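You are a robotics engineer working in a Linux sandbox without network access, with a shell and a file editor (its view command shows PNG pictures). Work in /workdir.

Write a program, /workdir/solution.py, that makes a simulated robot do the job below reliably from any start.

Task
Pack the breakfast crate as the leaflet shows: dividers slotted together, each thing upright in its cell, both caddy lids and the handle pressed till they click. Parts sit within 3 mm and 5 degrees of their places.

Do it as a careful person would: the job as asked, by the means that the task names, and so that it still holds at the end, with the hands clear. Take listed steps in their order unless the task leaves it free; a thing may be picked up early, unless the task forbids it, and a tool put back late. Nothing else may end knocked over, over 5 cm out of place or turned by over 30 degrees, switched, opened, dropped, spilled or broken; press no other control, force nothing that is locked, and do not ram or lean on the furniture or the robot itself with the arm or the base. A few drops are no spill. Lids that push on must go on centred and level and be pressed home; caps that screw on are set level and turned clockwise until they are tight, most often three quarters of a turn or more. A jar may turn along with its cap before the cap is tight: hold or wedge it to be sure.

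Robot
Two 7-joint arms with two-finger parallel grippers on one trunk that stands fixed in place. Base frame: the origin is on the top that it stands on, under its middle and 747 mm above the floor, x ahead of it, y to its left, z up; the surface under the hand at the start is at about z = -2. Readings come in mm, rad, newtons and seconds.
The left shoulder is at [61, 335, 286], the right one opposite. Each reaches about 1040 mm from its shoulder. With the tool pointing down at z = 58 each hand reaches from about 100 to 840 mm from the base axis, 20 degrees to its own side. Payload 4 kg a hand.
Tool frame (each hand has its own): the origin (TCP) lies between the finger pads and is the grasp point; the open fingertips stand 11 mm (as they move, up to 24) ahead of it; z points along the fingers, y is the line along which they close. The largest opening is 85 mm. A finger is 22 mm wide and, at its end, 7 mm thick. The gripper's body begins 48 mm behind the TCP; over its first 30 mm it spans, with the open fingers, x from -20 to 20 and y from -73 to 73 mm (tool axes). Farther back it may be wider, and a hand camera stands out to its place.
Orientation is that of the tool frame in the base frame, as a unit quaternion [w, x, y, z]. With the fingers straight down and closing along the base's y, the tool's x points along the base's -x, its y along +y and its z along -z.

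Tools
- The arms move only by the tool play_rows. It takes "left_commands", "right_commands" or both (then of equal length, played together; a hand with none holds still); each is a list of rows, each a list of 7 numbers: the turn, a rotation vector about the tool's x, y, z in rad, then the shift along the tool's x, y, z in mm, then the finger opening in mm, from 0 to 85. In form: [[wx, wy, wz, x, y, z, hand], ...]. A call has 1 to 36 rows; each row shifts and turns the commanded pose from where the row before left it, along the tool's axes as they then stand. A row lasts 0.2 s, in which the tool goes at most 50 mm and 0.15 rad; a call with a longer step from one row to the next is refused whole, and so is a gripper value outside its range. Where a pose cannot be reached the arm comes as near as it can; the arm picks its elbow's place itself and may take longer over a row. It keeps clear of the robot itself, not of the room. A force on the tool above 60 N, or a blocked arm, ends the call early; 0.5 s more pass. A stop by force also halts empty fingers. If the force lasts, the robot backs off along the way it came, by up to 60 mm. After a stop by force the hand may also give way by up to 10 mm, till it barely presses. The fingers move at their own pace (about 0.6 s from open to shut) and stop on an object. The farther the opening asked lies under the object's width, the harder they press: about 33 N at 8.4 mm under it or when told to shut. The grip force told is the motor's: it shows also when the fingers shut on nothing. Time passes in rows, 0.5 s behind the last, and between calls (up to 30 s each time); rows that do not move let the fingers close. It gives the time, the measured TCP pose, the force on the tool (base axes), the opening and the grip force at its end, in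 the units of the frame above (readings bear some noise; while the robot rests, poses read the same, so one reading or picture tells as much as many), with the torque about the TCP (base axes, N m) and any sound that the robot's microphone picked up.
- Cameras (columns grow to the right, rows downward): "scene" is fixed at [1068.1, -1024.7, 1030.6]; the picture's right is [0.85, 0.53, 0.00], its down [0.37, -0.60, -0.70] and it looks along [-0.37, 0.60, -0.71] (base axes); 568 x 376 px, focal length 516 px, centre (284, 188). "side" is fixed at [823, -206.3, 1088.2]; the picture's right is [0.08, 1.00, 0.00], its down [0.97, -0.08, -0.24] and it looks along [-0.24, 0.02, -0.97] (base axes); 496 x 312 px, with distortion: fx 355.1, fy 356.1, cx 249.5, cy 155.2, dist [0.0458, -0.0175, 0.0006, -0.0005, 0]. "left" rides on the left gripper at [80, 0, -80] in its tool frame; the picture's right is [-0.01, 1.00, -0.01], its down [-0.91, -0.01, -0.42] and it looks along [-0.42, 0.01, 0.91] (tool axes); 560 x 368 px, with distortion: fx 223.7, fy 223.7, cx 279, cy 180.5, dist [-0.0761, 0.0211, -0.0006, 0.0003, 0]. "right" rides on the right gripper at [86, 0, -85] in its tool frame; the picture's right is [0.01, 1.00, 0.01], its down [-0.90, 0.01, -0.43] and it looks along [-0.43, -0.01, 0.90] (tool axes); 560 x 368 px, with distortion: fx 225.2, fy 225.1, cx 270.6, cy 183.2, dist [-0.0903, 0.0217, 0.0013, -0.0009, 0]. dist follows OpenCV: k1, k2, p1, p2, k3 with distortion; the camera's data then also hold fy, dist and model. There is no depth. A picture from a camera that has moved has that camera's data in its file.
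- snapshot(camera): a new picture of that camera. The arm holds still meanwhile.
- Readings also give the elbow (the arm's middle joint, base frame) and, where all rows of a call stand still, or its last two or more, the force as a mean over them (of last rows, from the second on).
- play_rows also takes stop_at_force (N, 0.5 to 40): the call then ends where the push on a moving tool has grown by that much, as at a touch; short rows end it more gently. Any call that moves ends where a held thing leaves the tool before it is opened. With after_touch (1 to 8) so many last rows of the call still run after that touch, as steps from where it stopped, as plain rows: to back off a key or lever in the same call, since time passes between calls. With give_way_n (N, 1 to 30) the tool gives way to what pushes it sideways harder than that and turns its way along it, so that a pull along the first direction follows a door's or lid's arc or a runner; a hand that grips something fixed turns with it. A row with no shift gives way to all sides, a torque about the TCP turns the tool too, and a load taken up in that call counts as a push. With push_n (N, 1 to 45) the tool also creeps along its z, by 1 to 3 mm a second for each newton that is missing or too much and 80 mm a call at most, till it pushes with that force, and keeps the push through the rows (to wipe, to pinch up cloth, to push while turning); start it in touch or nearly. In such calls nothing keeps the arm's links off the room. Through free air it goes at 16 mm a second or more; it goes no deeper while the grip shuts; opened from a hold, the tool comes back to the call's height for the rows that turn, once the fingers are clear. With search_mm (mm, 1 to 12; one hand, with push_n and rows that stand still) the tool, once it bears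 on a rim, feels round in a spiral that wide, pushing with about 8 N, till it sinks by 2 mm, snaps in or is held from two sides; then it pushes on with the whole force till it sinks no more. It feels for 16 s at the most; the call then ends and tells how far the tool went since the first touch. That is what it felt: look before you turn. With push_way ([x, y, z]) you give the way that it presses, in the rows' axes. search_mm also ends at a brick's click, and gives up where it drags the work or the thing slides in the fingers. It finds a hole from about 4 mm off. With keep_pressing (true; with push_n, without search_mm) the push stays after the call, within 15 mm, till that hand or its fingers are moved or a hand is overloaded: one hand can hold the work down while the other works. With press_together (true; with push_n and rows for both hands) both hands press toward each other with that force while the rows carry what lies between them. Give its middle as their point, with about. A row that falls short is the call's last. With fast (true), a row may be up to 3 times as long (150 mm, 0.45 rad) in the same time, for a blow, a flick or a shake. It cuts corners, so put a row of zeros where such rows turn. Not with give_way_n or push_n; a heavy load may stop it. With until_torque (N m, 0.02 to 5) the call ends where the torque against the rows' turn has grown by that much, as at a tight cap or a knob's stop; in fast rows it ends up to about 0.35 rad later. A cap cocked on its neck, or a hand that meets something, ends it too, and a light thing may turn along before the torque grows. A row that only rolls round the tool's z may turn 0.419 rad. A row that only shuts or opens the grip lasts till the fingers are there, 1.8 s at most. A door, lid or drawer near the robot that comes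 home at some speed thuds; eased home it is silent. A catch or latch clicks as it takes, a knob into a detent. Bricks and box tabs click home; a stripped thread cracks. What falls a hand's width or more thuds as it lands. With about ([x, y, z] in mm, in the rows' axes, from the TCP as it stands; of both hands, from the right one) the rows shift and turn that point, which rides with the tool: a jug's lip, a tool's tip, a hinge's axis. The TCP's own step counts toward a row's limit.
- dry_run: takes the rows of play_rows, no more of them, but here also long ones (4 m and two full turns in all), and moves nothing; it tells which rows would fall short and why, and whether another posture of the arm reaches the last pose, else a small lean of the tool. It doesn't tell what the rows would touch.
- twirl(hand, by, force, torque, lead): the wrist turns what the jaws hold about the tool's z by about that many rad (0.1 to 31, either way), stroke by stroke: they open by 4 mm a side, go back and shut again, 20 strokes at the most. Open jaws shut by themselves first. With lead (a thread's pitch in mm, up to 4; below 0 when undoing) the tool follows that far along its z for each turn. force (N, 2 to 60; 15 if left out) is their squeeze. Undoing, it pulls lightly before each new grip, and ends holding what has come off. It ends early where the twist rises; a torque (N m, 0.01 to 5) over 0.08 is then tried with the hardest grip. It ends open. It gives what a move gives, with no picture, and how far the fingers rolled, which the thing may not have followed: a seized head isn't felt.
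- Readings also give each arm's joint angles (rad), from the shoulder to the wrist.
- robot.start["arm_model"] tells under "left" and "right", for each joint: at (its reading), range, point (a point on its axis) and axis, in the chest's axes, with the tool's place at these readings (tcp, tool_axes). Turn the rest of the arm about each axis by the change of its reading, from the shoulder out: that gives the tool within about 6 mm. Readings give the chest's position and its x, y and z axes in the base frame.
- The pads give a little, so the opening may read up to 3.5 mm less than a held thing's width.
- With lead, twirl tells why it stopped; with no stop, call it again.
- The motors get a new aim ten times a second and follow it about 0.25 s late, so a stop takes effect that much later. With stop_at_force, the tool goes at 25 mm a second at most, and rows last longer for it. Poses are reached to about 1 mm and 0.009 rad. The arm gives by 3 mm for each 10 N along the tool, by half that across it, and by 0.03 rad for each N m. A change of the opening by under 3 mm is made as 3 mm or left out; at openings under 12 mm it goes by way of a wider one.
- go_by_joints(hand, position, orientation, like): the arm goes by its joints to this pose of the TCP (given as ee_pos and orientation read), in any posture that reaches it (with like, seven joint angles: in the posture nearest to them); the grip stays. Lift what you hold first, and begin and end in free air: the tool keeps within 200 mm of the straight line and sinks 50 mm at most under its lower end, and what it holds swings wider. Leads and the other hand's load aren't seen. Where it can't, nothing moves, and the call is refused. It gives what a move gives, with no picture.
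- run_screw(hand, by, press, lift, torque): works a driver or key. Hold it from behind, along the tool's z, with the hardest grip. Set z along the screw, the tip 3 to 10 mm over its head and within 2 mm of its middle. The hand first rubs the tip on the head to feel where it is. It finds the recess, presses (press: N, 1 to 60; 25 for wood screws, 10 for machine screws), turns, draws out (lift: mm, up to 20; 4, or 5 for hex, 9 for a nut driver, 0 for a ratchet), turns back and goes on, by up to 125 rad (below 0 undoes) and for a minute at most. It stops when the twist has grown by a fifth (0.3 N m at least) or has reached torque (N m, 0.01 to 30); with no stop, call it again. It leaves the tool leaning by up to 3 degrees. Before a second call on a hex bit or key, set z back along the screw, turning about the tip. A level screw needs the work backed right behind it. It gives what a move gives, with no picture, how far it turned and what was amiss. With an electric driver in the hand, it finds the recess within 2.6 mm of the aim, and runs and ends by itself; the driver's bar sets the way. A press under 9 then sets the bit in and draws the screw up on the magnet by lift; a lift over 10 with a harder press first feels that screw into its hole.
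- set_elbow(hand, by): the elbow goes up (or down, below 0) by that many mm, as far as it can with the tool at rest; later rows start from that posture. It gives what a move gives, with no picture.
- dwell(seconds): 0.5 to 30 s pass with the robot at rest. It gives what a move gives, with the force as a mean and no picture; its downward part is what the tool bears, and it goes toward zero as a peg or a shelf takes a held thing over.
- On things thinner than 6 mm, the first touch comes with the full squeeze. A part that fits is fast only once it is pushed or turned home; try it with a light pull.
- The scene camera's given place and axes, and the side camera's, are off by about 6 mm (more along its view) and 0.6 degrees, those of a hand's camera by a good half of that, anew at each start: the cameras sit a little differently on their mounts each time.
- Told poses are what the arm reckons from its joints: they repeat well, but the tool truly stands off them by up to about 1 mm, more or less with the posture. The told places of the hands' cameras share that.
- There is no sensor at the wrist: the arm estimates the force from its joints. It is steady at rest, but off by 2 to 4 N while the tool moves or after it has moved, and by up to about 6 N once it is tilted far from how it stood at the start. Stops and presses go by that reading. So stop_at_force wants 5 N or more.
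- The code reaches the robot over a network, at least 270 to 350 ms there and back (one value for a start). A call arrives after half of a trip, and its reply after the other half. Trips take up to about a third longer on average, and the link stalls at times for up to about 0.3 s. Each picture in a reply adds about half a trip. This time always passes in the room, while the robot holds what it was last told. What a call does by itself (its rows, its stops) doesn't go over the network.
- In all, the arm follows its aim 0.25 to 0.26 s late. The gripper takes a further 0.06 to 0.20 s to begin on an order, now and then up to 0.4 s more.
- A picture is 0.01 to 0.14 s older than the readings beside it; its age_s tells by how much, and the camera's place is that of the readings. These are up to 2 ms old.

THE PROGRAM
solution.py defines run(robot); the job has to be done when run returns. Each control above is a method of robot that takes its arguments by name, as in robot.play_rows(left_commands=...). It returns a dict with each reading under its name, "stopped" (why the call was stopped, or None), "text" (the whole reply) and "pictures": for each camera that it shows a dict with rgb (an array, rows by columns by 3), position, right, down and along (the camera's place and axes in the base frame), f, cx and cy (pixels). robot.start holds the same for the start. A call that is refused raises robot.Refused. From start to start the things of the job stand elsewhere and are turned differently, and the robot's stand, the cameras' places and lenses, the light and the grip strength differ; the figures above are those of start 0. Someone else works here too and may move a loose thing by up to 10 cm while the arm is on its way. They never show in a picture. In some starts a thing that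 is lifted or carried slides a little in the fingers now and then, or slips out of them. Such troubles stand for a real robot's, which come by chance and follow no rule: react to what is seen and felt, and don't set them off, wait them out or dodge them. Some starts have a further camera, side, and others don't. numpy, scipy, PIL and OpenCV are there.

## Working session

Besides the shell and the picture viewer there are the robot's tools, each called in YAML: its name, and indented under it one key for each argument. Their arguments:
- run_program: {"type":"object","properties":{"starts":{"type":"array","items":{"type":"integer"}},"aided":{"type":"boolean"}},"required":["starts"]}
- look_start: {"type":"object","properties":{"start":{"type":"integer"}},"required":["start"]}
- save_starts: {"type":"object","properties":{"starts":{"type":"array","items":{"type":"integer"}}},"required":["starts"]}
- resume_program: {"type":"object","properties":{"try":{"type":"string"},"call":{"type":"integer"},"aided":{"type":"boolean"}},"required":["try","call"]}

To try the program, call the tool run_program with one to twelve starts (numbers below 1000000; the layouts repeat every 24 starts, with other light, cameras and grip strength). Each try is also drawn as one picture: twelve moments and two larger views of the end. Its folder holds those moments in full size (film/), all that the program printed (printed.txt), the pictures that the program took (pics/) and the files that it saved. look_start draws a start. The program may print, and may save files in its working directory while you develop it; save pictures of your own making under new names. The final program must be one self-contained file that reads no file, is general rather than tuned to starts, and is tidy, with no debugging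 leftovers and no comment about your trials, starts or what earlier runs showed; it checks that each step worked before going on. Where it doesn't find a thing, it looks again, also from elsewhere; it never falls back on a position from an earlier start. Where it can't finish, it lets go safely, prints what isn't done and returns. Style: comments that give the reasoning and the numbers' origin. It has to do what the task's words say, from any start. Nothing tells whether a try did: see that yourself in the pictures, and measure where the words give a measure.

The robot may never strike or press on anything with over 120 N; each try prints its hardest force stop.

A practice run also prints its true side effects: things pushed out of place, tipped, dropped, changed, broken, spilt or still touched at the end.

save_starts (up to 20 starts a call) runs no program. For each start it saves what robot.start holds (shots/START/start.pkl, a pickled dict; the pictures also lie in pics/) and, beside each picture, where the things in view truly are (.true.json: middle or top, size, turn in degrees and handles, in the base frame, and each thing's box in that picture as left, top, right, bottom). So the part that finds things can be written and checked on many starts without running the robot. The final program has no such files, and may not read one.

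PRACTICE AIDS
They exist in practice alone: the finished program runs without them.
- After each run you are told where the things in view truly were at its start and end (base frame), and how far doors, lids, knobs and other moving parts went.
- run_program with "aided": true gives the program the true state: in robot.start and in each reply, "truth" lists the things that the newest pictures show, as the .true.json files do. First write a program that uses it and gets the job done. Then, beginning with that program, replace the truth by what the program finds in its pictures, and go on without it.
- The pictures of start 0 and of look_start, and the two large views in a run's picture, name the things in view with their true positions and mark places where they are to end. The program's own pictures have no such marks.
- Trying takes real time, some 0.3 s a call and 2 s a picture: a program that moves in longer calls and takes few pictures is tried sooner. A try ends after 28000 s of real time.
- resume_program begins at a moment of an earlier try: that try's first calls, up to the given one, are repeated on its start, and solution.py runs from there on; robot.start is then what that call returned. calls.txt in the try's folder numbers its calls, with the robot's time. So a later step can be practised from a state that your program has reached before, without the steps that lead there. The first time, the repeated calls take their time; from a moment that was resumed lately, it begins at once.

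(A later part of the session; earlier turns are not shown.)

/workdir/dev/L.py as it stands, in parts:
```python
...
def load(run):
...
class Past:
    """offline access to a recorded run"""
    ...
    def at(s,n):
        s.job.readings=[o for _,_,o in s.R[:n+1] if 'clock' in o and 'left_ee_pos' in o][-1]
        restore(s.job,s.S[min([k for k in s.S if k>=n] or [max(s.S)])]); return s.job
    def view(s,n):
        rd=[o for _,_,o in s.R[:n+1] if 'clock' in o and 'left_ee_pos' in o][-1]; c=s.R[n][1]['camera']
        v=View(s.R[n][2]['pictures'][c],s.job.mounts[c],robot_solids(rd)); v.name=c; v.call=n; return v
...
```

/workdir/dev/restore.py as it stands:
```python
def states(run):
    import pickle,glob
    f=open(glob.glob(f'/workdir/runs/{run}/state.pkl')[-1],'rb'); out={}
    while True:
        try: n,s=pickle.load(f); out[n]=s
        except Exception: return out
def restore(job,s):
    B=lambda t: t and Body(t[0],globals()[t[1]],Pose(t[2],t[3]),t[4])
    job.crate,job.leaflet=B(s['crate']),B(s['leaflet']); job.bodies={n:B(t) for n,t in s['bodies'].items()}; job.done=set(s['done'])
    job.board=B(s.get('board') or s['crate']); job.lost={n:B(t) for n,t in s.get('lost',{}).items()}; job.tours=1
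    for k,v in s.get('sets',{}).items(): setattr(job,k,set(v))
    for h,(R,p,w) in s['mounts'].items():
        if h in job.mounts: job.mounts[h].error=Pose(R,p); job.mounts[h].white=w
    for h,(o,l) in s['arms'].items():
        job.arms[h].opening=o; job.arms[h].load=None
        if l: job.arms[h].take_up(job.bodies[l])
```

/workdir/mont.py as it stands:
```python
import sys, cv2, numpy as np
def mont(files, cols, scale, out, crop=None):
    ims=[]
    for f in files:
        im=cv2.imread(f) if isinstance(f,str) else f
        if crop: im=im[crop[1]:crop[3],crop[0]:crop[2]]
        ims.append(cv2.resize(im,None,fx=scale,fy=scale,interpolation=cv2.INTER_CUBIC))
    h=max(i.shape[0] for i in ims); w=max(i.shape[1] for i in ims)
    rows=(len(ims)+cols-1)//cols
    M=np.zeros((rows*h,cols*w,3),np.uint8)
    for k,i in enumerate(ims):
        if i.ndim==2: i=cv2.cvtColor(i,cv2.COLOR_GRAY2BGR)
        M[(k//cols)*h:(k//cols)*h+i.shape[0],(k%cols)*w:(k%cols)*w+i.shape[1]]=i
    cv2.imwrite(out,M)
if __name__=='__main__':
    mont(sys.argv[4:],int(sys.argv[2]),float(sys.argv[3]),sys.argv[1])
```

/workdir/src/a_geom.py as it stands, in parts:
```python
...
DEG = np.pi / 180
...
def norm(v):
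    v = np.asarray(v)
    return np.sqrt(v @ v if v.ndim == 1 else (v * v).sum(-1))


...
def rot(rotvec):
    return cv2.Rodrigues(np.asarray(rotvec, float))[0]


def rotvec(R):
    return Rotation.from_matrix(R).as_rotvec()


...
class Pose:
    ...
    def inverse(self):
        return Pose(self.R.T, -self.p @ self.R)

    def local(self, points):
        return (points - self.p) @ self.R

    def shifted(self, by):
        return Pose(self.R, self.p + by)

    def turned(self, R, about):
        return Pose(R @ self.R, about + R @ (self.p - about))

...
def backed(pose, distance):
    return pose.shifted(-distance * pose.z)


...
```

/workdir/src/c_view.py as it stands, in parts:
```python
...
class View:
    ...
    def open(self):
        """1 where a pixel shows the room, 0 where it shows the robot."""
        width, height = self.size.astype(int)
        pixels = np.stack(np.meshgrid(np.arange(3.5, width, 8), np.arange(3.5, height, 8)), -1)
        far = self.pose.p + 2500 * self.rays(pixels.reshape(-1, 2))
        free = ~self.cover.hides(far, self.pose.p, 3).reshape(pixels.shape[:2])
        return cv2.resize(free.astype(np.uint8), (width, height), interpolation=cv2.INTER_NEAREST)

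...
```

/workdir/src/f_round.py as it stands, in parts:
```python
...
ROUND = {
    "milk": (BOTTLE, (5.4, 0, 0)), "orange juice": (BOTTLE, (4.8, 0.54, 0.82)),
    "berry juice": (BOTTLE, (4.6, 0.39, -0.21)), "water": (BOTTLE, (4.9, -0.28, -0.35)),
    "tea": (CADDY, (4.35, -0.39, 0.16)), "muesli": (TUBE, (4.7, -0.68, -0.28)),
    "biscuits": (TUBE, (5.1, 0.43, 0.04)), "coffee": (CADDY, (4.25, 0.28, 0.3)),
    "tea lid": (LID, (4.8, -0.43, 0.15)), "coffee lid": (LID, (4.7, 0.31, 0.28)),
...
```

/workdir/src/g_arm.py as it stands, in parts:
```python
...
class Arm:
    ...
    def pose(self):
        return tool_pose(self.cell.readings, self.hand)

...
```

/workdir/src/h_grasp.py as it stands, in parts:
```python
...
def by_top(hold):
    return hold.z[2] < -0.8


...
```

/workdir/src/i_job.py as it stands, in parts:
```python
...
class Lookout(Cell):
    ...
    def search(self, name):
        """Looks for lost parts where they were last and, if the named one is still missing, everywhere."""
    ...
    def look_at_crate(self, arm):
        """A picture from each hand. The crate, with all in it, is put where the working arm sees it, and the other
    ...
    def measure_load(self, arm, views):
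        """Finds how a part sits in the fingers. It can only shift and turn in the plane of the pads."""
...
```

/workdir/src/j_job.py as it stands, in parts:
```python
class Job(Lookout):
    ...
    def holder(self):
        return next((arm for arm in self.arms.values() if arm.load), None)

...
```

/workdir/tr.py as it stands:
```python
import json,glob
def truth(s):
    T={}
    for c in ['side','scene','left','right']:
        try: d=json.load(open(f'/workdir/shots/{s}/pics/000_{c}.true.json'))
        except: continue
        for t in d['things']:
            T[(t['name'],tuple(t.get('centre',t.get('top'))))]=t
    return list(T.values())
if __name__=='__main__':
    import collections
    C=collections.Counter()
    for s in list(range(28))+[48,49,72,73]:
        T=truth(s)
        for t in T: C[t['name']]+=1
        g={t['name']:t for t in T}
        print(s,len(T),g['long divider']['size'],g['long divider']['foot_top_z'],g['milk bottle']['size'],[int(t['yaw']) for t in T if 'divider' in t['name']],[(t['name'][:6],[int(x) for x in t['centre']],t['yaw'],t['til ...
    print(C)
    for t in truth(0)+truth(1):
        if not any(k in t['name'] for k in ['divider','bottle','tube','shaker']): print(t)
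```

View /workdir/v/a.png

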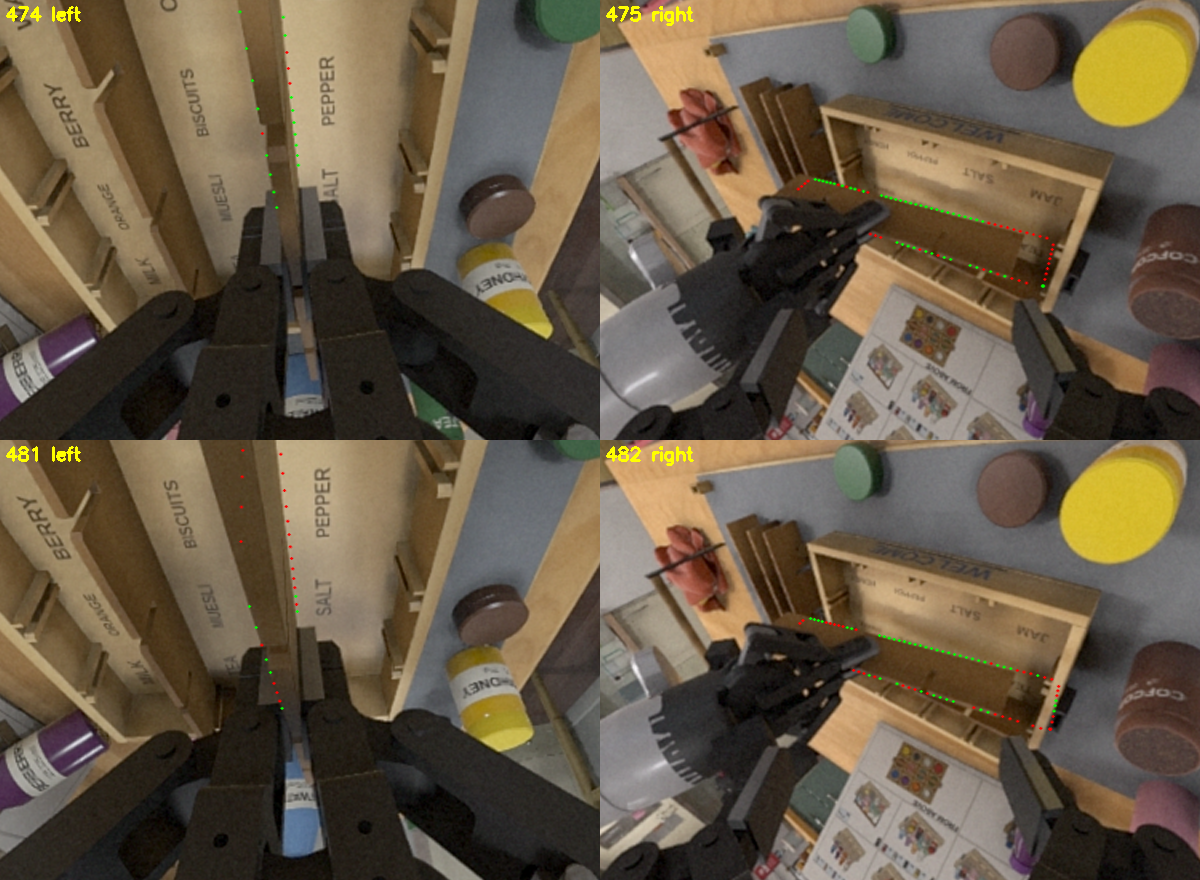

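```bash
cd /workdir/dev; grep -h slid ../runs/01[3-9]*/log.txt ../runs/025*/log.txt | sed 's/\[\[.*\]\]//' | tr -s ' ' | cut -d' ' -f3- | paste - - - ; cat > t71.py <<'E'
# recover a load from a displaced guess
from L import *
import re,builtins
print=lambda *a,**k:None
rng=np.random.default_rng(0); E={}
for run in sorted(os.path.basename(p) for g in sys.argv[2:] for p in glob.glob('/workdir/runs/'+g)):
    P=Past(run)
    for l in open(f'/workdir/runs/{run}/log.txt'):
        m=re.match(r'(\d+) +load ',l)
        if not m or 'slid' in l: continue
        n=int(m[1]); j=P.at(n); arm=j.holder()
        if not arm or not re.search(sys.argv[1],arm.load.name): continue
        V=[P.view(n-1),P.view(n)]; it=iter(V); j.snapshot=lambda c:next(it)
        if by_top(arm.hold):
            try: V=j.look_at_crate(arm)
            except Exception: continue
        b=arm.load; true=b.pose; pads=backed(arm.pose,-12)
        for k in range(2):
            b.pose=true.turned(rot(rng.uniform(-10,10)*DEG*pads.y),pads.p).shifted(pads.R@(rng.uniform(-5,5),0,rng.uniform(-8,8))) if k else true
            j.measure_load(arm,V)
            d=pads.local((b.pose*true.inverse())(pads.p)); a=rotvec(b.pose.R@true.R.T)@pads.y/DEG
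            key=(b.name.split()[0] if b.name not in ROUND else 'round',k)
            E.setdefault(key,[]).append(norm(d))
            if norm(d)>1.5 or abs(a)>1.5: builtins.print(run,n,b.name,k,d.round(1),round(a,1))
for k,v in sorted(E.items()): builtins.print(k,len(v),np.percentile(v,[50,90]).round(2),(np.array(v)>1.5).sum())
E
time OMP_NUM_THREADS=1 python t71.py 'divider|handle' '019*' '025*'
```

```text
[ 1.4 -0. -2.7] 0.3 slid 1.11	[ 0. 0. -0.9] 5.6 slid 1.4	[-2. -0. 2.7] 4.4 slid 1.24
[ -6.2 0. -18.3] 3.8 slid 2.62	[1.4 0. 0.4] -7.7 slid 2.11	[ 0.3 -0. -0.3] -0.2 slid 1.04
[-0.7 0. -0.8] -8.3 slid 1.89	[-1.6 0. 0.5] 7.3 slid 1.38	[-0.9 0. 1. ] 7.6 slid 1.19
[-2. -0. -0.7] 7.0 slid 2.7	[ 0.3 -0. -1.2] 7.7 slid 1.18	[ 1.8 -0. 2.9] 0.2 slid 1.22
[ 0.5 0. -1.5] 8.2 slid 1.51	[-0. -0. 0.9] -0.3 slid 1.05	[-1.1 -0. 1. ] -8.3 slid 1.44
[ 2.3 -0. 0.7] -8.0 slid 2.24	[1. 0. 1.1] -8.2 slid 1.77	[-0.9 -0. 3.3] 0.5 slid 1.09
[ 0.7 -0. -0.8] -0.1 slid 1.08	[ 0.4 0. -7. ] -0.1 slid 1.42	[ 3. -0. -1.2] 8.0 slid 1.33
[-1.1 0. 3.5] -0.8 slid 1.2	[4.1 0. 0.1] -0.3 slid 1.08	[ 4.2 -0. 1. ] 0.3 slid 1.12
[ 5.8 -0. -0.6] 0.3 slid 1.04	[17.1 1.4 17.6] -2.6 slid -1.38	[-1.8 -0.6 -4.2] -2.4 slid 2.01
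[ 9.7 0.3 17. ] 6.4 slid 22.15	[ -3.3 -4.3 -25.6] -0.5 slid 1.48	[-1.1 0. -0.7] 5.7 slid 1.22
[-0.6 0. 3. ] 4.1 slid 1.39	[-3. -0. -1.1] -8.1 slid 2.88	[ 0.8 -0. -2.9] 0.2 slid 1.12
[ 3.6 0. -0.8] 0.1 slid 1.11	[-0.4 -0. 1.4] 8.9 slid 2.2	[-0.6 0. 1.9] -1.1 slid 1.95
[ 3.1 -0. 0.1] 0.1 slid 1.11	[ 0.4 -0. 2.3] 3.8 slid 1.09	[ 3.1 0. -0.8] -9.6 slid 1.07
[ 1.4 -0. -0. ] -0.4 slid 1.1	[-0.5 0. -1.3] 2.5 slid 1.07	[ 2.9 -0.1 -1. ] -0.4 slid 1.11
[ 5.2 0. -0.2] 0.2 slid 1.11	[-0.7 0. -0. ] -8.4 slid 2.23	[-0.8 0. 3.1] -0.1 slid 1.18
[ 1.7 0. -0.3] -8.2 slid 2.79	[-1.6 0. -3.9] 0.6 slid 1.09	[-0.1 -0. 2.4] -0.3 slid 1.03
[3.1 0.4 3.4] 0.6 slid 1.09	[0. 0. 9.1] -1.6 slid 1.96	[ 1.2 0.3 -0.5] -0.5 slid 1.49
[ 0.6 0. -3.6] 0.0 slid 1.01	[-0.9 -0. -0.3] -4.0 slid 1.05	[-1.2 -0. 0. ] 5.7 slid 1.68
[-2.6 -0.1 -2.3] 0.4 slid 1.03	[-4.1 0. -0.4] 0.3 slid 1.06	[ 0.4 0. -0.9] -0.7 slid 1.02
    anchor left [ 0. -0.  0.] [-0.6  0.9  0. ] [0.92 0.88]
    load [-0. -0. -0.] -0.0 [[0.97, 37.0], [0.73, 96.0]]  0.83
    load [1.9 0.  7.3] -2.8 [[0.97, 37.0], [0.74, 96.0]] slid 1.59
    anchor left [0. 0. 0.] [-0.5  1.2  0. ] [0.97 0.91]
    load [-0.  0. -0.] 0.0 [[0.88, 38.0], [0.83, 78.0]]  0.84
    load [-4.1  0.  -5.9] 9.2 [[0.9, 38.0], [0.82, 78.0]]  0.84
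    anchor left [ 0. -0.  0.] [0.7 0.6 0. ] [0.97 0.9 ]
    load [ 0.  0. -0.] -0.0 [[0.82, 40.0], [0.67, 67.0]]  0.84
    load [-2.3  0.  -0.7] -2.1 [[0.82, 40.0], [0.67, 67.0]]  0.87
    anchor left [ 0. -0.  0.] [0.3 1.  0. ] [0.97 0.91]
    load [ 0. -0. -0.] -0.0 [[0.83, 41.0], [0.66, 69.0]]  0.83
    load [-4.3 -0.   7.4] -8.7 [[0.83, 41.0], [0.67, 69.0]]  0.83
    anchor left [0. 0. 0.] [0.5 0.8 0. ] [0.97 0.86]
    load [ 0.  0. -0.] -0.0 [[0.79, 40.0], [0.65, 69.0]]  0.88
    load [ 5.1 -0.  -3.1] -7.1 [[0.79, 40.0], [0.66, 69.0]] slid 1.87
    anchor left [ 0. -0.  0.] [0.4 0.6 0. ] [0.98 0.88]
    load [-0.  -0.  -0.1] 0.0 [[0.82, 40.0], [0.66, 69.0]]  0.84
    load [-3.7  0.  -0.4] 6.3 [[0.81, 40.0], [0.64, 69.0]]  0.87
    anchor left [-0.  0.  0.] [0.5 0.3 0. ] [0.94 0.93]
    load [-0. -0.  0.] -0.0 [[0.84, 39.0], [0.75, 68.0]]  0.84
    load [1.3 0.  7.4] 4.0 [[0.84, 39.0], [0.74, 68.0]]  0.85
    anchor left [-0. -0.  0.] [1.  0.2 0. ] [0.89 0.92]
    load [-0.1  0.  -0. ] 0.0 [[0.9, 49.0], [0.93, 149.0]]  0.84
    load [-2.3 -0.   2.1] -7.6 [[0.87, 48.0], [0.92, 150.0]] slid 2.32
    anchor left [0. 0. 0.] [1.3 1.3 0. ] [0.94 0.87]
    load [0. 0. 0.] -0.0 [[0.83, 26.0], [0.84, 96.0]]  0.84
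    load [ 1.5  0.  -7.9] -2.3 [[0.83, 26.0], [0.84, 96.0]] slid 2.94
    anchor left [-0.  0.  0.] [0.9 0.8 0. ] [0.97 0.9 ]
    load [-0. -0. -0.] -0.0 [[0.91, 38.0], [0.64, 93.0]]  0.84
    load [-1.5 -0.  -2.7] -9.6 [[0.91, 38.0], [0.64, 93.0]] slid 2.38
    anchor left [-0. -0.  0.] [ 1.3 -0.4  0. ] [0.97 0.87]
    load [ 0. -0.  0.] 0.0 [[0.85, 46.0], [0.6, 60.0]]  0.84
    load [ 0.7 -0.   5.9] -3.8 [[0.85, 46.0], [0.61, 60.0]]  0.85
    anchor left [-0.  0.  0.] [ 1.4 -0.1  0. ] [0.98 0.89]
    load [-0. -0. -0.] 0.0 [[0.79, 44.0], [0.6, 63.0]]  0.83
    load [-0.5 -0.   3. ] -4.4 [[0.79, 44.0], [0.6, 63.0]] slid 1.31
    anchor left [0. 0. 0.] [ 1.6 -0.1  0. ] [0.98 0.92]
    load [-0.  0. -0.] 0.0 [[0.84, 36.0], [0.61, 63.0]]  0.83
    load [-3.9  0.  -6.9] 0.3 [[0.84, 36.0], [0.61, 63.0]] slid 1.33
    anchor left [-4.5  1.8  0. ] [-4.7  1.8  0. ] [0.08 0.53]
    anchor left [-0.  0.  0.] [-1.7 -0.1  0. ] [0.85 0.86]
    load [-0. -0. -0.] -0.0 [[0.96, 36.0], [0.81, 99.0]]  0.84
    load [-0.6 -0.   2.9] 2.8 [[0.96, 36.0], [0.81, 99.0]]  0.83
    anchor left [-0. -0.  0.] [-1.9  0.8  0. ] [0.95 0.91]
    load [ 0. -0. -0.] -0.0 [[0.84, 36.0], [0.77, 81.0]]  0.84
    load [ 1.6 -0.   1.8] -1.9 [[0.84, 36.0], [0.77, 81.0]]  0.83
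    anchor left [0. 0. 0.] [-1.3  1.2  0. ] [0.96 0.91]
    load [-0. -0. -0.] 0.0 [[0.71, 41.0], [0.77, 69.0]]  0.87
    load [ 1.7  0.  -0.3] -6.7 [[0.82, 40.0], [0.63, 69.0]]  0.95
019_start130 143 short divider 1 1 [-1.3  0.   1.3] 1.1
    anchor left [0.  0.1 0. ] [-1.3  1.5  0. ] [0.93 0.87]
    load [-0. -0. -0.] 0.0 [[0.66, 41.0], [0.81, 69.0]]  0.83
    load [-4.  -0.  -4.1] 8.3 [[0.66, 41.0], [0.81, 69.0]] slid 1.32
    anchor left [-0.  0.  0.] [-1.   1.2  0. ] [0.93 0.94]
    load [-0. -0. -0.] 0.0 [[0.83, 40.0], [0.68, 68.0]]  0.83
    load [-3.3  0.   6.6] 4.2 [[0.85, 40.0], [0.66, 69.0]] slid 1.38
    anchor left [-0.  0.  0.] [-1.4  1.   0. ] [0.87 0.76]
    load [-0.1  0.  -0. ] -0.0 [[0.86, 43.0], [0.9, 145.0]]  0.83
    load [-1.3  0.  -0.9] -3.2 [[0.84, 43.0], [0.84, 146.0]] slid 1.38
019_start130 761 handle 1 [-4.8  0.   0.1] -0.1
    anchor left [-0. -0.  0.] [-0.3  0.   0. ] [0.97 0.9 ]
    load [ 0. -0. -0.] -0.0 [[0.9, 37.0], [0.86, 91.0]]  0.83
    load [2.  0.  7.4] -5.9 [[0.9, 37.0], [0.86, 91.0]]  0.83
    anchor left [0. 0. 0.] [-0.4  0.   0. ] [0.91 0.84]
    load [-0. -0. -0.] -0.0 [[0.48, 36.0], [0.79, 88.0]]  0.84
    load [3.2 0.  6.4] 1.9 [[0.48, 36.0], [0.79, 88.0]]  0.83
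    anchor left [-0.  0.  0.] [-0.5  0.8  0. ] [0.94 0.88]
    load [-0.  0. -0.] -0.0 [[0.75, 40.0], [0.57, 64.0]]  0.69
    load [ 2.1  0.  -2.8] -1.8 [[0.75, 40.0], [0.57, 64.0]]  0.68
    anchor left [-0.  0.  0.] [-0.4  0.6  0. ] [0.93 0.91]
    load [-0. -0. -0.] -0.0 [[0.81, 39.0], [0.52, 63.0]]  0.89
    load [-4.1  0.   3.6] 5.0 [[0.82, 39.0], [0.56, 63.0]]  0.83
    anchor left [0. 0. 0.] [-0.4  0.   0. ] [0.95 0.93]
    load [-0. -0.  0.] -0.2 [[0.84, 40.0], [0.71, 64.0]]  0.84
    load [-2.2  0.  -6.6] 7.7 [[0.84, 40.0], [0.7, 64.0]]  0.85
    anchor left [-0.  0.  0.] [-0.8  0.1  0. ] [0.92 0.85]
    load [ 0.  0. -0.] 0.0 [[0.91, 44.0], [0.86, 168.0]]  0.86
    load [-4.6 -0.  -0.2] -1.2 [[0.91, 44.0], [0.86, 168.0]]  0.87
    anchor left [ 0. -0.  0.] [-0.6 -0.1  0. ] [0.95 0.91]
    load [ 0.1 -0.  -0. ] -0.0 [[0.86, 24.0], [0.83, 93.0]]  0.84
    load [-1.3  0.  -8. ] 1.2 [[0.86, 24.0], [0.85, 93.0]] slid 1.98
    anchor left [ 0. -0.  0.] [-0. -0.  0.] [0.95 0.9 ]
    load [ 0. -0.  0.] 0.0 [[0.87, 26.0], [0.87, 81.0]]  0.84
    load [ 1.  0. -4.] -9.0 [[0.87, 26.0], [0.88, 81.0]] slid 3.1
    anchor left [ 0. -0.  0.] [-0.5  0.8  0. ] [0.94 0.91]
    load [-0.  0.  0.] 0.0 [[0.76, 28.0], [0.71, 66.0]]  0.83
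    load [ 0.   0.  -2.9] -1.2 [[0.71, 28.0], [0.64, 66.0]]  0.94
019_start132 188 short divider 1 1 [0.2 0.  1.7] -1.3
    anchor left [ 0. -0.  0.] [-0.4  0.6  0. ] [0.93 0.92]
    load [-0.  0.  0.] -0.0 [[0.8, 28.0], [0.78, 67.0]]  0.84
    load [-1.9  0.  -1.5] 0.6 [[0.82, 28.0], [0.64, 68.0]]  0.99
019_start132 214 short divider 2 1 [0.5 0.  1.9] -1.1
    anchor left [ 0. -0.  0.] [-0.   0.1  0. ] [0.89 0.9 ]
    load [-0.  0.  0.] -0.0 [[0.85, 28.0], [0.7, 67.0]]  0.86
    load [ 4.7 -0.  -1.4] -9.9 [[0.89, 28.0], [0.7, 67.0]] slid 1.28
019_start132 236 short divider 3 1 [ 0.3 -0.   1.5] -1.3
    anchor left [0. 0. 0.] [ 0.  -0.3  0. ] [0.93 0.89]
    load [0. 0. 0.] -0.0 [[0.67, 45.0], [0.87, 78.0]]  0.83
    load [-5.4  0.   6.9] -8.6 [[0.67, 45.0], [0.84, 78.0]]  0.86
    anchor left [ 0. -0.  0.] [-0.   0.6  0. ] [0.97 0.9 ]
    load [-0.  0.  0.] 0.0 [[0.57, 41.0], [0.61, 61.0]]  0.99
    load [-5.4 -0.  -7.9] -7.4 [[0.56, 40.0], [0.74, 60.0]] slid 1.31
019_start133 138 short divider 1 1 [-1.6  0.  -0. ] -0.1
    anchor left [0. 0. 0.] [0.4 0.8 0. ] [0.97 0.9 ]
    load [ 0.  0. -0.] -0.0 [[0.68, 41.0], [0.7, 68.0]]  0.83
    load [-5.4 -0.  -4.1] 8.2 [[0.72, 41.0], [0.63, 68.0]] slid 1.09
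    anchor left [-0. -0.  0.] [0.6 0.8 0. ] [0.97 0.95]
    load [-0. -0.  0.] 0.0 [[0.83, 40.0], [0.7, 67.0]]  0.83
    load [-0.3 -0.   4.3] -6.4 [[0.83, 40.0], [0.71, 67.0]]  0.82
    anchor left [-0. -0.  0.] [ 0.7 -0.1  0. ] [0.85 0.86]
    load [ 0. -0.  0.] -0.0 [[0.73, 44.0], [0.95, 117.0]]  0.84
    load [-3.9  0.  -3.4] 6.1 [[0.34, 43.0], [0.95, 118.0]] slid 2.4
    anchor left [-0. -0.  0.] [ 1.1 -0.   0. ] [0.97 0.89]
    load [0. 0. 0.] -0.0 [[0.87, 28.0], [0.75, 80.0]]  0.84
    load [ 1.1 -0.  -5.7] -2.2 [[0.95, 30.0], [0.62, 81.0]]  0.93
    anchor left [-0. -0.  0.] [1. 0. 0.] [0.96 0.92]
    load [-0.  0.  0.] 0.0 [[0.91, 30.0], [0.73, 81.0]]  0.86
    load [-2.6 -0.  -1.5] 9.2 [[0.91, 30.0], [0.74, 81.0]] slid 1.22
    anchor left [-0.  0.  0.] [ 1.4 -0.2  0. ] [0.96 0.9 ]
    load [0. 0. 0.] 0.0 [[0.77, 31.0], [0.83, 68.0]]  0.83
    load [-0.9  0.   8. ] 9.4 [[0.76, 31.0], [0.82, 68.0]] slid 1.87
    anchor left [0. 0. 0.] [ 1.3 -0.1  0. ] [0.97 0.92]
    load [-0. -0. -0.] 0.0 [[0.83, 31.0], [0.81, 68.0]]  0.83
    load [ 0.5  0.  -5.7] -4.2 [[0.82, 31.0], [0.7, 68.0]]  0.95
    anchor left [ 0. -0.  0.] [ 1.7 -0.   0. ] [0.96 0.95]
    load [ 0.1 -0.   0.6] 0.7 [[0.79, 31.0], [0.8, 68.0]]  0.83
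    load [-2.3 -0.   7.4] 8.7 [[0.79, 31.0], [0.8, 68.0]] slid 1.89
    anchor left [ 0. -0.  0.] [1.1 0.6 0. ] [0.89 0.91]
    load [-0. -0.  0.] -0.0 [[0.86, 38.0], [0.95, 118.0]]  0.83
    load [ 0.1 -0.   7.5] -3.1 [[0.89, 38.0], [0.95, 119.0]] slid 1.16
    anchor left [ 0. -0.  0.] [-1.4 -0.1  0. ] [0.96 0.91]
    load [ 0. -0. -0.] 0.0 [[0.93, 34.0], [0.86, 88.0]]  0.83
    load [2.2 0.  4.1] -1.2 [[0.92, 34.0], [0.86, 88.0]]  0.84
    anchor left [0. 0. 0.] [-1.5  0.4  0. ] [0.96 0.87]
    load [-0.  0. -0.] 0.0 [[0.91, 36.0], [0.65, 87.0]]  0.83
    load [ 1.9 -0.   6.3] -7.8 [[0.91, 36.0], [0.65, 87.0]]  0.84
    anchor left [-0.  0.  0.] [ 0.3 -0.1  0. ] [0.97 0.87]
    load [-0.2  0.  -0. ] 0.0 [[0.83, 39.0], [0.67, 69.0]]  0.85
    load [-1.   0.  -0.8] 4.3 [[0.87, 39.0], [0.66, 69.0]]  0.84
    anchor left [-0. -0.  0.] [-0.2 -0.4  0. ] [0.94 0.91]
    load [ 0.1 -0.  -0. ] -0.0 [[0.73, 35.0], [0.74, 97.0]]  0.84
    load [-1.   0.   3.3] -6.2 [[0.73, 35.0], [0.74, 97.0]] slid 1.28
    anchor left [-0. -0.  0.] [ 0.5 -0.5  0. ] [0.97 0.92]
    load [ 0.1  0.  -0. ] -0.0 [[0.94, 38.0], [0.67, 90.0]]  0.83
    load [-3.2 -0.  -1.9] 1.7 [[0.94, 38.0], [0.66, 90.0]]  0.85
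    anchor left [ 0. -0.  0.] [ 0.2 -0.   0. ] [0.97 0.9 ]
    load [-0. -0. -0.] 0.0 [[0.81, 42.0], [0.63, 63.0]]  0.85
    load [ 1.5 -0.  -0.3] -7.6 [[0.83, 42.0], [0.51, 63.0]]  0.96
025_start136 166 short divider 1 1 [0.1 0.  0.3] 1.6
    anchor left [-0.  0.  0.] [-0.1 -0.1  0. ] [0.96 0.88]
    load [-0.  0.  0.] -0.0 [[0.75, 40.0], [0.65, 64.0]]  0.85
    load [-3.7 -0.   5.6] -1.9 [[0.76, 40.0], [0.66, 64.0]] slid 1.15
    anchor left [0. 0. 0.] [ 0.4 -0.6  0. ] [0.97 0.94]
    load [0. 0. 0.] 0.0 [[0.87, 31.0], [0.71, 63.0]]  0.81
    load [-3.9 -0.   7.5] 1.9 [[0.87, 31.0], [0.69, 63.0]] slid 1.97
    anchor left [-0.  0.  0.] [-0.8 -0.7  0. ] [0.89 0.92]
    load [ 0. -0.  0.] -0.0 [[0.84, 45.0], [0.89, 141.0]]  0.84
    load [-0.7  0.2  2.9] 4.3 [[0.77, 46.0], [0.67, 141.0]] slid 1.29
025_start136 827 handle 1 [-2.  -0.1  2.6] 2.1
    anchor left [ 0. -0.  0.] [ 0.3 -0.   0. ] [0.96 0.91]
    load [-0. -0. -0.] -0.0 [[0.97, 24.0], [0.89, 99.0]]  0.83
    load [ 2.5 -0.   6.4] 9.8 [[0.97, 24.0], [0.89, 99.0]] slid 2.63
    anchor left [0. 0. 0.] [0.1 0.  0. ] [0.95 0.91]
    load [-0.  0. -0.] -0.0 [[0.95, 34.0], [0.79, 83.0]]  0.83
    load [ 0.8 -0.  -3.1] -3.0 [[0.95, 34.0], [0.76, 83.0]]  0.87
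025_start137 116 long divider 2 1 [-1.6 -0.   0. ] 0.0
    anchor left [-0. -0.  0.] [ 0.8 -0.6  0. ] [0.95 0.9 ]
    load [ 0. -0. -0.] 0.0 [[0.81, 31.0], [0.74, 66.0]]  0.84
    load [ 4.6 -0.  -5.2] -8.9 [[0.78, 31.0], [0.76, 66.0]] slid 2.51
    anchor left [-0. -0.  0.] [ 0.9 -0.   0. ] [0.97 0.92]
    load [ 0. -0.  0.] -0.0 [[0.92, 39.0], [0.8, 67.0]]  0.83
    load [1.4 0.  0.9] 8.8 [[0.92, 39.0], [0.8, 67.0]] slid 1.66
    anchor left [0. 0. 0.] [ 0.9 -0.   0. ] [0.96 0.95]
    load [ 0. -0. -0.] -0.0 [[0.82, 31.0], [0.69, 67.0]]  0.83
    load [-4.8 -0.  -5.4] -0.8 [[0.82, 31.0], [0.78, 67.0]] slid 1.34
    anchor left [0. 0. 0.] [0.1 0.7 0. ] [0.92 0.9 ]
    load [ 0. -0.  0.] -0.0 [[0.95, 34.0], [0.95, 111.0]]  0.83
    load [1.8 0.  5.7] -3.8 [[0.94, 35.0], [0.95, 108.0]] slid 1.56
    anchor left [-0. -0.  0.] [0.6 0.5 0. ] [0.97 0.84]
    load [ 0. -0.  0.] -0.0 [[0.91, 38.0], [0.63, 89.0]]  0.85
    load [-0.4 -0.   2.5] -7.6 [[0.92, 38.0], [0.63, 89.0]]  0.84
    anchor left [-0.  0.  0.] [0.1 0.7 0. ] [0.98 0.94]
    load [0. 0. 0.] -0.0 [[0.94, 39.0], [0.76, 90.0]]  0.84
    load [ 1.  -0.   5.3] -9.9 [[0.94, 39.0], [0.76, 90.0]] slid 2.39
    anchor left [-0. -0.  0.] [0.4 0.8 0. ] [0.97 0.85]
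    load [-0. -0. -0.] 0.0 [[0.91, 39.0], [0.67, 64.0]]  0.84
    load [-2.6  0.  -1.4] -6.0 [[0.93, 40.0], [0.56, 63.0]]  0.93
025_start138 141 short divider 1 1 [0.2 0.  1.6] 1.6
    anchor left [-0. -0.  0.] [0.2 0.8 0. ] [0.96 0.86]
    load [ 0. -0.  0.] 0.0 [[0.91, 39.0], [0.69, 63.0]]  0.83
    load [-3.6 -0.  -2.7] -7.7 [[0.89, 40.0], [0.56, 63.0]]  0.97
025_start138 165 short divider 2 1 [0.1 0.  1.8] 1.5
    anchor left [ 0. -0.  0.] [0.3 0.7 0. ] [0.95 0.89]
    load [0.  0.  0.1] 0.0 [[0.68, 40.0], [0.55, 63.0]]  0.82
    load [ 1.8 -0.   6. ] -7.2 [[0.68, 40.0], [0.54, 63.0]] slid 1.04
    anchor left [-0. -0.  0.] [-0.1  0.8  0. ] [0.91 0.82]
    load [0. 0. 0.] 0.0 [[0.89, 41.0], [0.84, 179.0]]  0.84
    load [-2.3 -0.1 -5.3] 3.5 [[0.93, 40.0], [0.84, 179.0]]  0.84
    anchor left [-0.  0.  0.] [ 0.1 -0.3  0. ] [0.96 0.89]
    load [-0.  0. -0.] -0.0 [[0.88, 42.0], [0.8, 93.0]]  0.83
    load [-4.1  0.  -0.8] 2.1 [[0.88, 42.0], [0.8, 93.0]]  0.83
    anchor left [0. 0. 0.] [-0.1 -0.2  0. ] [0.95 0.92]
    load [0. 0. 0.] 0.0 [[0.87, 42.0], [0.8, 83.0]]  0.83
    load [ 3.1 -0.  -0.3] -1.6 [[0.87, 42.0], [0.8, 83.0]]  0.83
    anchor left [-0. -0.  0.] [0.5 0.3 0. ] [0.95 0.91]
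    load [-0. -0.  0.] 0.0 [[0.68, 39.0], [0.78, 60.0]]  0.83
    load [ 4.2 -0.  -7.7] -0.5 [[0.68, 39.0], [0.78, 60.0]] slid 1.01
    anchor left [ 0. -0.  0.] [0.5 0.1 0. ] [0.96 0.92]
    load [-0. -0.  0.] -0.0 [[0.69, 39.0], [0.78, 69.0]]  0.83
    load [ 5.   0.  -4.2] -1.4 [[0.68, 39.0], [0.78, 69.0]] slid 1.57
    anchor left [-0.  0.  0.] [0.4 0.1 0. ] [0.94 0.95]
    load [ 0. -0. -0.] 0.0 [[0.72, 39.0], [0.83, 68.0]]  0.83
    load [-1.4  0.   2.7] -9.6 [[0.72, 39.0], [0.84, 68.0]] slid 1.02
    anchor left [-0. -0.  0.] [0.2 0.4 0. ] [0.91 0.89]
    load [ 0. -0. -0.] 0.0 [[0.87, 41.0], [0.91, 164.0]]  0.84
    load [-1.3  0.4 -4.8] -6.2 [[0.86, 41.0], [0.92, 162.0]] slid 1.86
    anchor left [-0. -0.  0.] [ 1.4 -0.   0. ] [0.97 0.91]
    load [ 0.  0. -0.] -0.0 [[0.87, 30.0], [0.78, 83.0]]  0.84
    load [-0.8  0.  -7.4] -1.5 [[0.87, 30.0], [0.78, 83.0]]  0.84
    anchor left [ 0. -0.  0.] [ 1.4 -0.   0. ] [0.97 0.9 ]
    load [ 0.2 -0.   0.7] -0.9 [[0.95, 30.0], [0.73, 80.0]]  0.83
    load [-0.3  0.  -3.2] 7.7 [[0.95, 30.0], [0.73, 80.0]] slid 1.74
    anchor left [0. 0. 0.] [ 1.8 -0.3  0. ] [0.93 0.9 ]
    load [ 0.  0. -0.] -0.0 [[0.83, 36.0], [0.8, 69.0]]  0.83
    load [ 1.9 -0.   6.8] 6.5 [[0.84, 36.0], [0.8, 69.0]] slid 1.9
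    anchor left [-0.  0.  0.] [ 1.5 -0.5  0. ] [0.94 0.89]
    load [ 0. -0.  0.] 0.0 [[0.83, 34.0], [0.76, 69.0]]  0.83
    load [ 4. -0.  2.] -4.5 [[0.83, 34.0], [0.76, 69.0]]  0.83
    anchor left [-0.  0.  0.] [ 1.6 -1.1  0. ] [0.95 0.93]
    load [ 0. -0.  0.] 0.0 [[0.86, 33.0], [0.79, 69.0]]  0.83
    load [ 1.1  0.  -6.5] -7.5 [[0.86, 33.0], [0.79, 69.0]] slid 1.48
    anchor left [-0.  0.  0.] [ 0.3 -0.   0. ] [0.89 0.9 ]
    load [-0.  0. -0.] 0.0 [[0.77, 37.0], [0.95, 116.0]]  0.84
    load [-4.5 -0.  -5.6] 5.3 [[0.84, 37.0], [0.92, 116.0]] slid 2.6
    anchor left [-0. -0.  0.] [-1.1  0.3  0. ] [0.96 0.91]
    load [-0.2 -0.  -0.1] 0.2 [[0.44, 46.0], [0.74, 92.0]]  0.86
    load [ 3.   0.  -6.6] 8.8 [[0.43, 46.0], [0.74, 92.0]] slid 3.07
    anchor left [-0. -0.  0.] [-0.4 -0.8  0. ] [0.97 0.92]
    load [-0.  0. -0.] 0.0 [[0.88, 43.0], [0.73, 89.0]]  0.81
    load [-0.2 -0.   5.5] -2.5 [[0.88, 43.0], [0.75, 90.0]]  0.81
    anchor left [0. 0. 0.] [0.2 0.1 0. ] [0.96 0.89]
    load [0. 0. 0.] 0.0 [[0.8, 43.0], [0.66, 61.0]]  0.84
    load [ 1.5 -0.  -3.1] -3.3 [[0.8, 42.0], [0.62, 63.0]]  0.88
    anchor left [-0. -0.  0.] [ 0.5 -0.6  0. ] [0.95 0.9 ]
    load [-0.  0. -0.] -0.0 [[0.74, 39.0], [0.64, 60.0]]  0.83
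    load [-0.   0.  -2.6] -0.9 [[0.78, 41.0], [0.55, 60.0]]  0.89
025_start141 161 short divider 2 1 [-0.   0.   2.1] -1.7
    anchor left [-0.  0.  0.] [-1.1  0.8  0. ] [0.97 0.93]
    load [ 0.  0. -0.] -0.0 [[0.63, 42.0], [0.8, 72.0]]  0.85
    load [-0.3  0.   4. ] 6.4 [[0.61, 41.0], [0.71, 72.0]]  0.96
025_start141 184 short divider 3 1 [-0.1 -0.  -0.9] -1.7
    anchor left [ 0. -0.  0.] [ 2.5 -0.1  0. ] [0.97 0.89]
    load [ 0. -0. -0.] -0.0 [[0.98, 34.0], [0.74, 90.0]]  0.83
    load [ 1.  -0.  -7.7] -6.2 [[0.98, 34.0], [0.75, 90.0]] slid 1.31
    anchor left [-0.  0.  0.] [ 2.1 -0.   0. ] [0.98 0.93]
    load [-0. -0.  0.] 0.0 [[0.96, 34.0], [0.69, 90.0]]  0.84
    load [-5.  -0.  -4.3] 6.1 [[0.96, 34.0], [0.7, 90.0]]  0.84
    anchor left [-0. -0.  0.] [ 2.2 -1.   0. ] [0.97 0.91]
    load [-0.  0.  0.] -0.0 [[0.9, 40.0], [0.73, 65.0]]  0.84
    load [-3.1  0.  -1.5] 0.3 [[0.9, 40.0], [0.74, 66.0]] slid 1.07
    anchor left [-0.  0.  0.] [ 2.1 -1.6  0. ] [0.96 0.9 ]
    load [ 0. -0.  0.] -0.0 [[0.78, 40.0], [0.74, 63.0]]  0.7
    load [-3.  -0.   6.6] -3.0 [[0.65, 41.0], [0.67, 63.0]] slid 1.22
    anchor left [0. 0. 0.] [ 2.2 -1.5  0. ] [0.97 0.92]
    load [ 0. -0.  0.] -0.0 [[0.77, 41.0], [0.6, 63.0]]  0.92
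    load [-1.2  0.   2.8] -6.7 [[0.88, 40.0], [0.6, 63.0]]  0.83
025_start142 185 short divider 3 1 [-2.1 -0.  -0.2] -0.0
    anchor left [ 0.  -0.1  0. ] [ 1.2 -0.7  0. ] [0.92 0.86]
    load [ 0.1  0.  -0. ] -0.0 [[0.93, 36.0], [0.87, 178.0]]  0.84
    load [-13.6  -0.2   1.9] 9.8 [[0.96, 38.0], [0.55, 180.0]] slid 2.05
025_start142 725 handle 1 [-11.7   0.7   0.2] 0.1
    anchor left [-0. -0.  0.] [-0.5  0.9  0. ] [0.97 0.88]
    load [0. 0. 0.] 0.0 [[0.91, 34.0], [0.75, 80.0]]  0.84
    load [-3.6  0.   6.7] 1.5 [[0.9, 34.0], [0.76, 80.0]]  0.84
    anchor left [0. 0. 0.] [-0.1 -0.   0. ] [0.96 0.93]
    load [ 0.  0. -0.] -0.0 [[0.98, 38.0], [0.87, 98.0]]  0.84
    load [-2.5 -0.  -5. ] -4.2 [[0.98, 38.0], [0.87, 98.0]] slid 1.54
    anchor left [0. 0. 0.] [0.4 0.8 0. ] [0.96 0.87]
    load [0. 0. 0.] 0.0 [[0.77, 39.0], [0.79, 68.0]]  0.83
    load [-2.7  0.   4.6] 3.6 [[0.77, 39.0], [0.79, 68.0]] slid 1.54
    anchor left [-0. -0.  0.] [0.3 1.  0. ] [0.97 0.87]
    load [-0.  0. -0.] 0.0 [[0.9, 39.0], [0.76, 67.0]]  0.83
    load [ 0.8  0.  -0.7] 2.8 [[0.9, 39.0], [0.76, 67.0]]  0.83
    anchor left [0. 0. 0.] [0.  0.6 0. ] [0.95 0.89]
    load [ 0. -0. -0.] -0.0 [[0.88, 40.0], [0.72, 67.0]]  0.83
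    load [2.  0.  7.8] 7.8 [[0.88, 40.0], [0.72, 67.0]] slid 1.17
    anchor left [0. 0. 0.] [0.2 0.4 0. ] [0.95 0.92]
    load [0. 0. 0.] 0.0 [[0.89, 30.0], [0.82, 83.0]]  0.83
    load [-4.   0.   5.5] -4.9 [[0.89, 30.0], [0.82, 83.0]]  0.83
    anchor left [-0.  0.  0.] [0.1 0.3 0. ] [0.96 0.9 ]
    load [ 0. -0. -0.] -0.0 [[0.9, 37.0], [0.82, 81.0]]  0.83
    load [-2.6  0.  -7.9] -4.1 [[0.9, 37.0], [0.82, 81.0]] slid 1.16
    anchor left [-0.  0.  0.] [0.9 0.3 0. ] [0.95 0.85]
    load [-0.  0. -0.] -0.0 [[0.75, 31.0], [0.72, 67.0]]  0.83
    load [ 1.7 -0.  -7.5] -6.9 [[0.76, 31.0], [0.72, 67.0]] slid 1.05
    anchor left [-0. -0.  0.] [0.6 0.3 0. ] [0.94 0.89]
    load [ 0. -0. -0.] -0.0 [[0.65, 31.0], [0.64, 68.0]]  0.87
    load [ 0.6 -0.  -4.1] -9.5 [[0.65, 31.0], [0.64, 68.0]] slid 1.71
    anchor left [-0. -0.  0.] [0.4 0.7 0. ] [0.94 0.89]
    load [ 0. -0.  0.] -0.0 [[0.73, 31.0], [0.74, 68.0]]  0.84
    load [ 1.   0.  -5.7] -8.3 [[0.72, 31.0], [0.75, 68.0]] slid 1.84
    anchor left [-0.  0.  0.] [0.5 0.5 0. ] [0.94 0.88]
    load [-0. -0. -0.] -0.0 [[0.76, 31.0], [0.73, 68.0]]  0.83
    load [ 2.4  0.  -4.1] -4.0 [[0.76, 31.0], [0.72, 68.0]] slid 2.03
    anchor left [-0.  0.  0.] [0.1 0.3 0. ] [0.84 0.86]
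    load [-0. -0.  0.] 0.0 [[0.64, 42.0], [0.9, 120.0]]  0.83
    load [ 4.1  0.  -1.9] 1.4 [[0.6, 42.0], [0.89, 120.0]]  0.84
('handle', 0) 12 [0.02 0.08] 0
('handle', 1) 12 [0.32 4.66] 3
('long', 0) 33 [0.01 0.06] 0
('long', 1) 33 [0.03 0.4 ] 1
('short', 0) 52 [0.01 0.04] 0
('short', 1) 52 [0.04 1.66] 9
real	1m2.346s
user	0m59.795s
sys	0m2.276s
```

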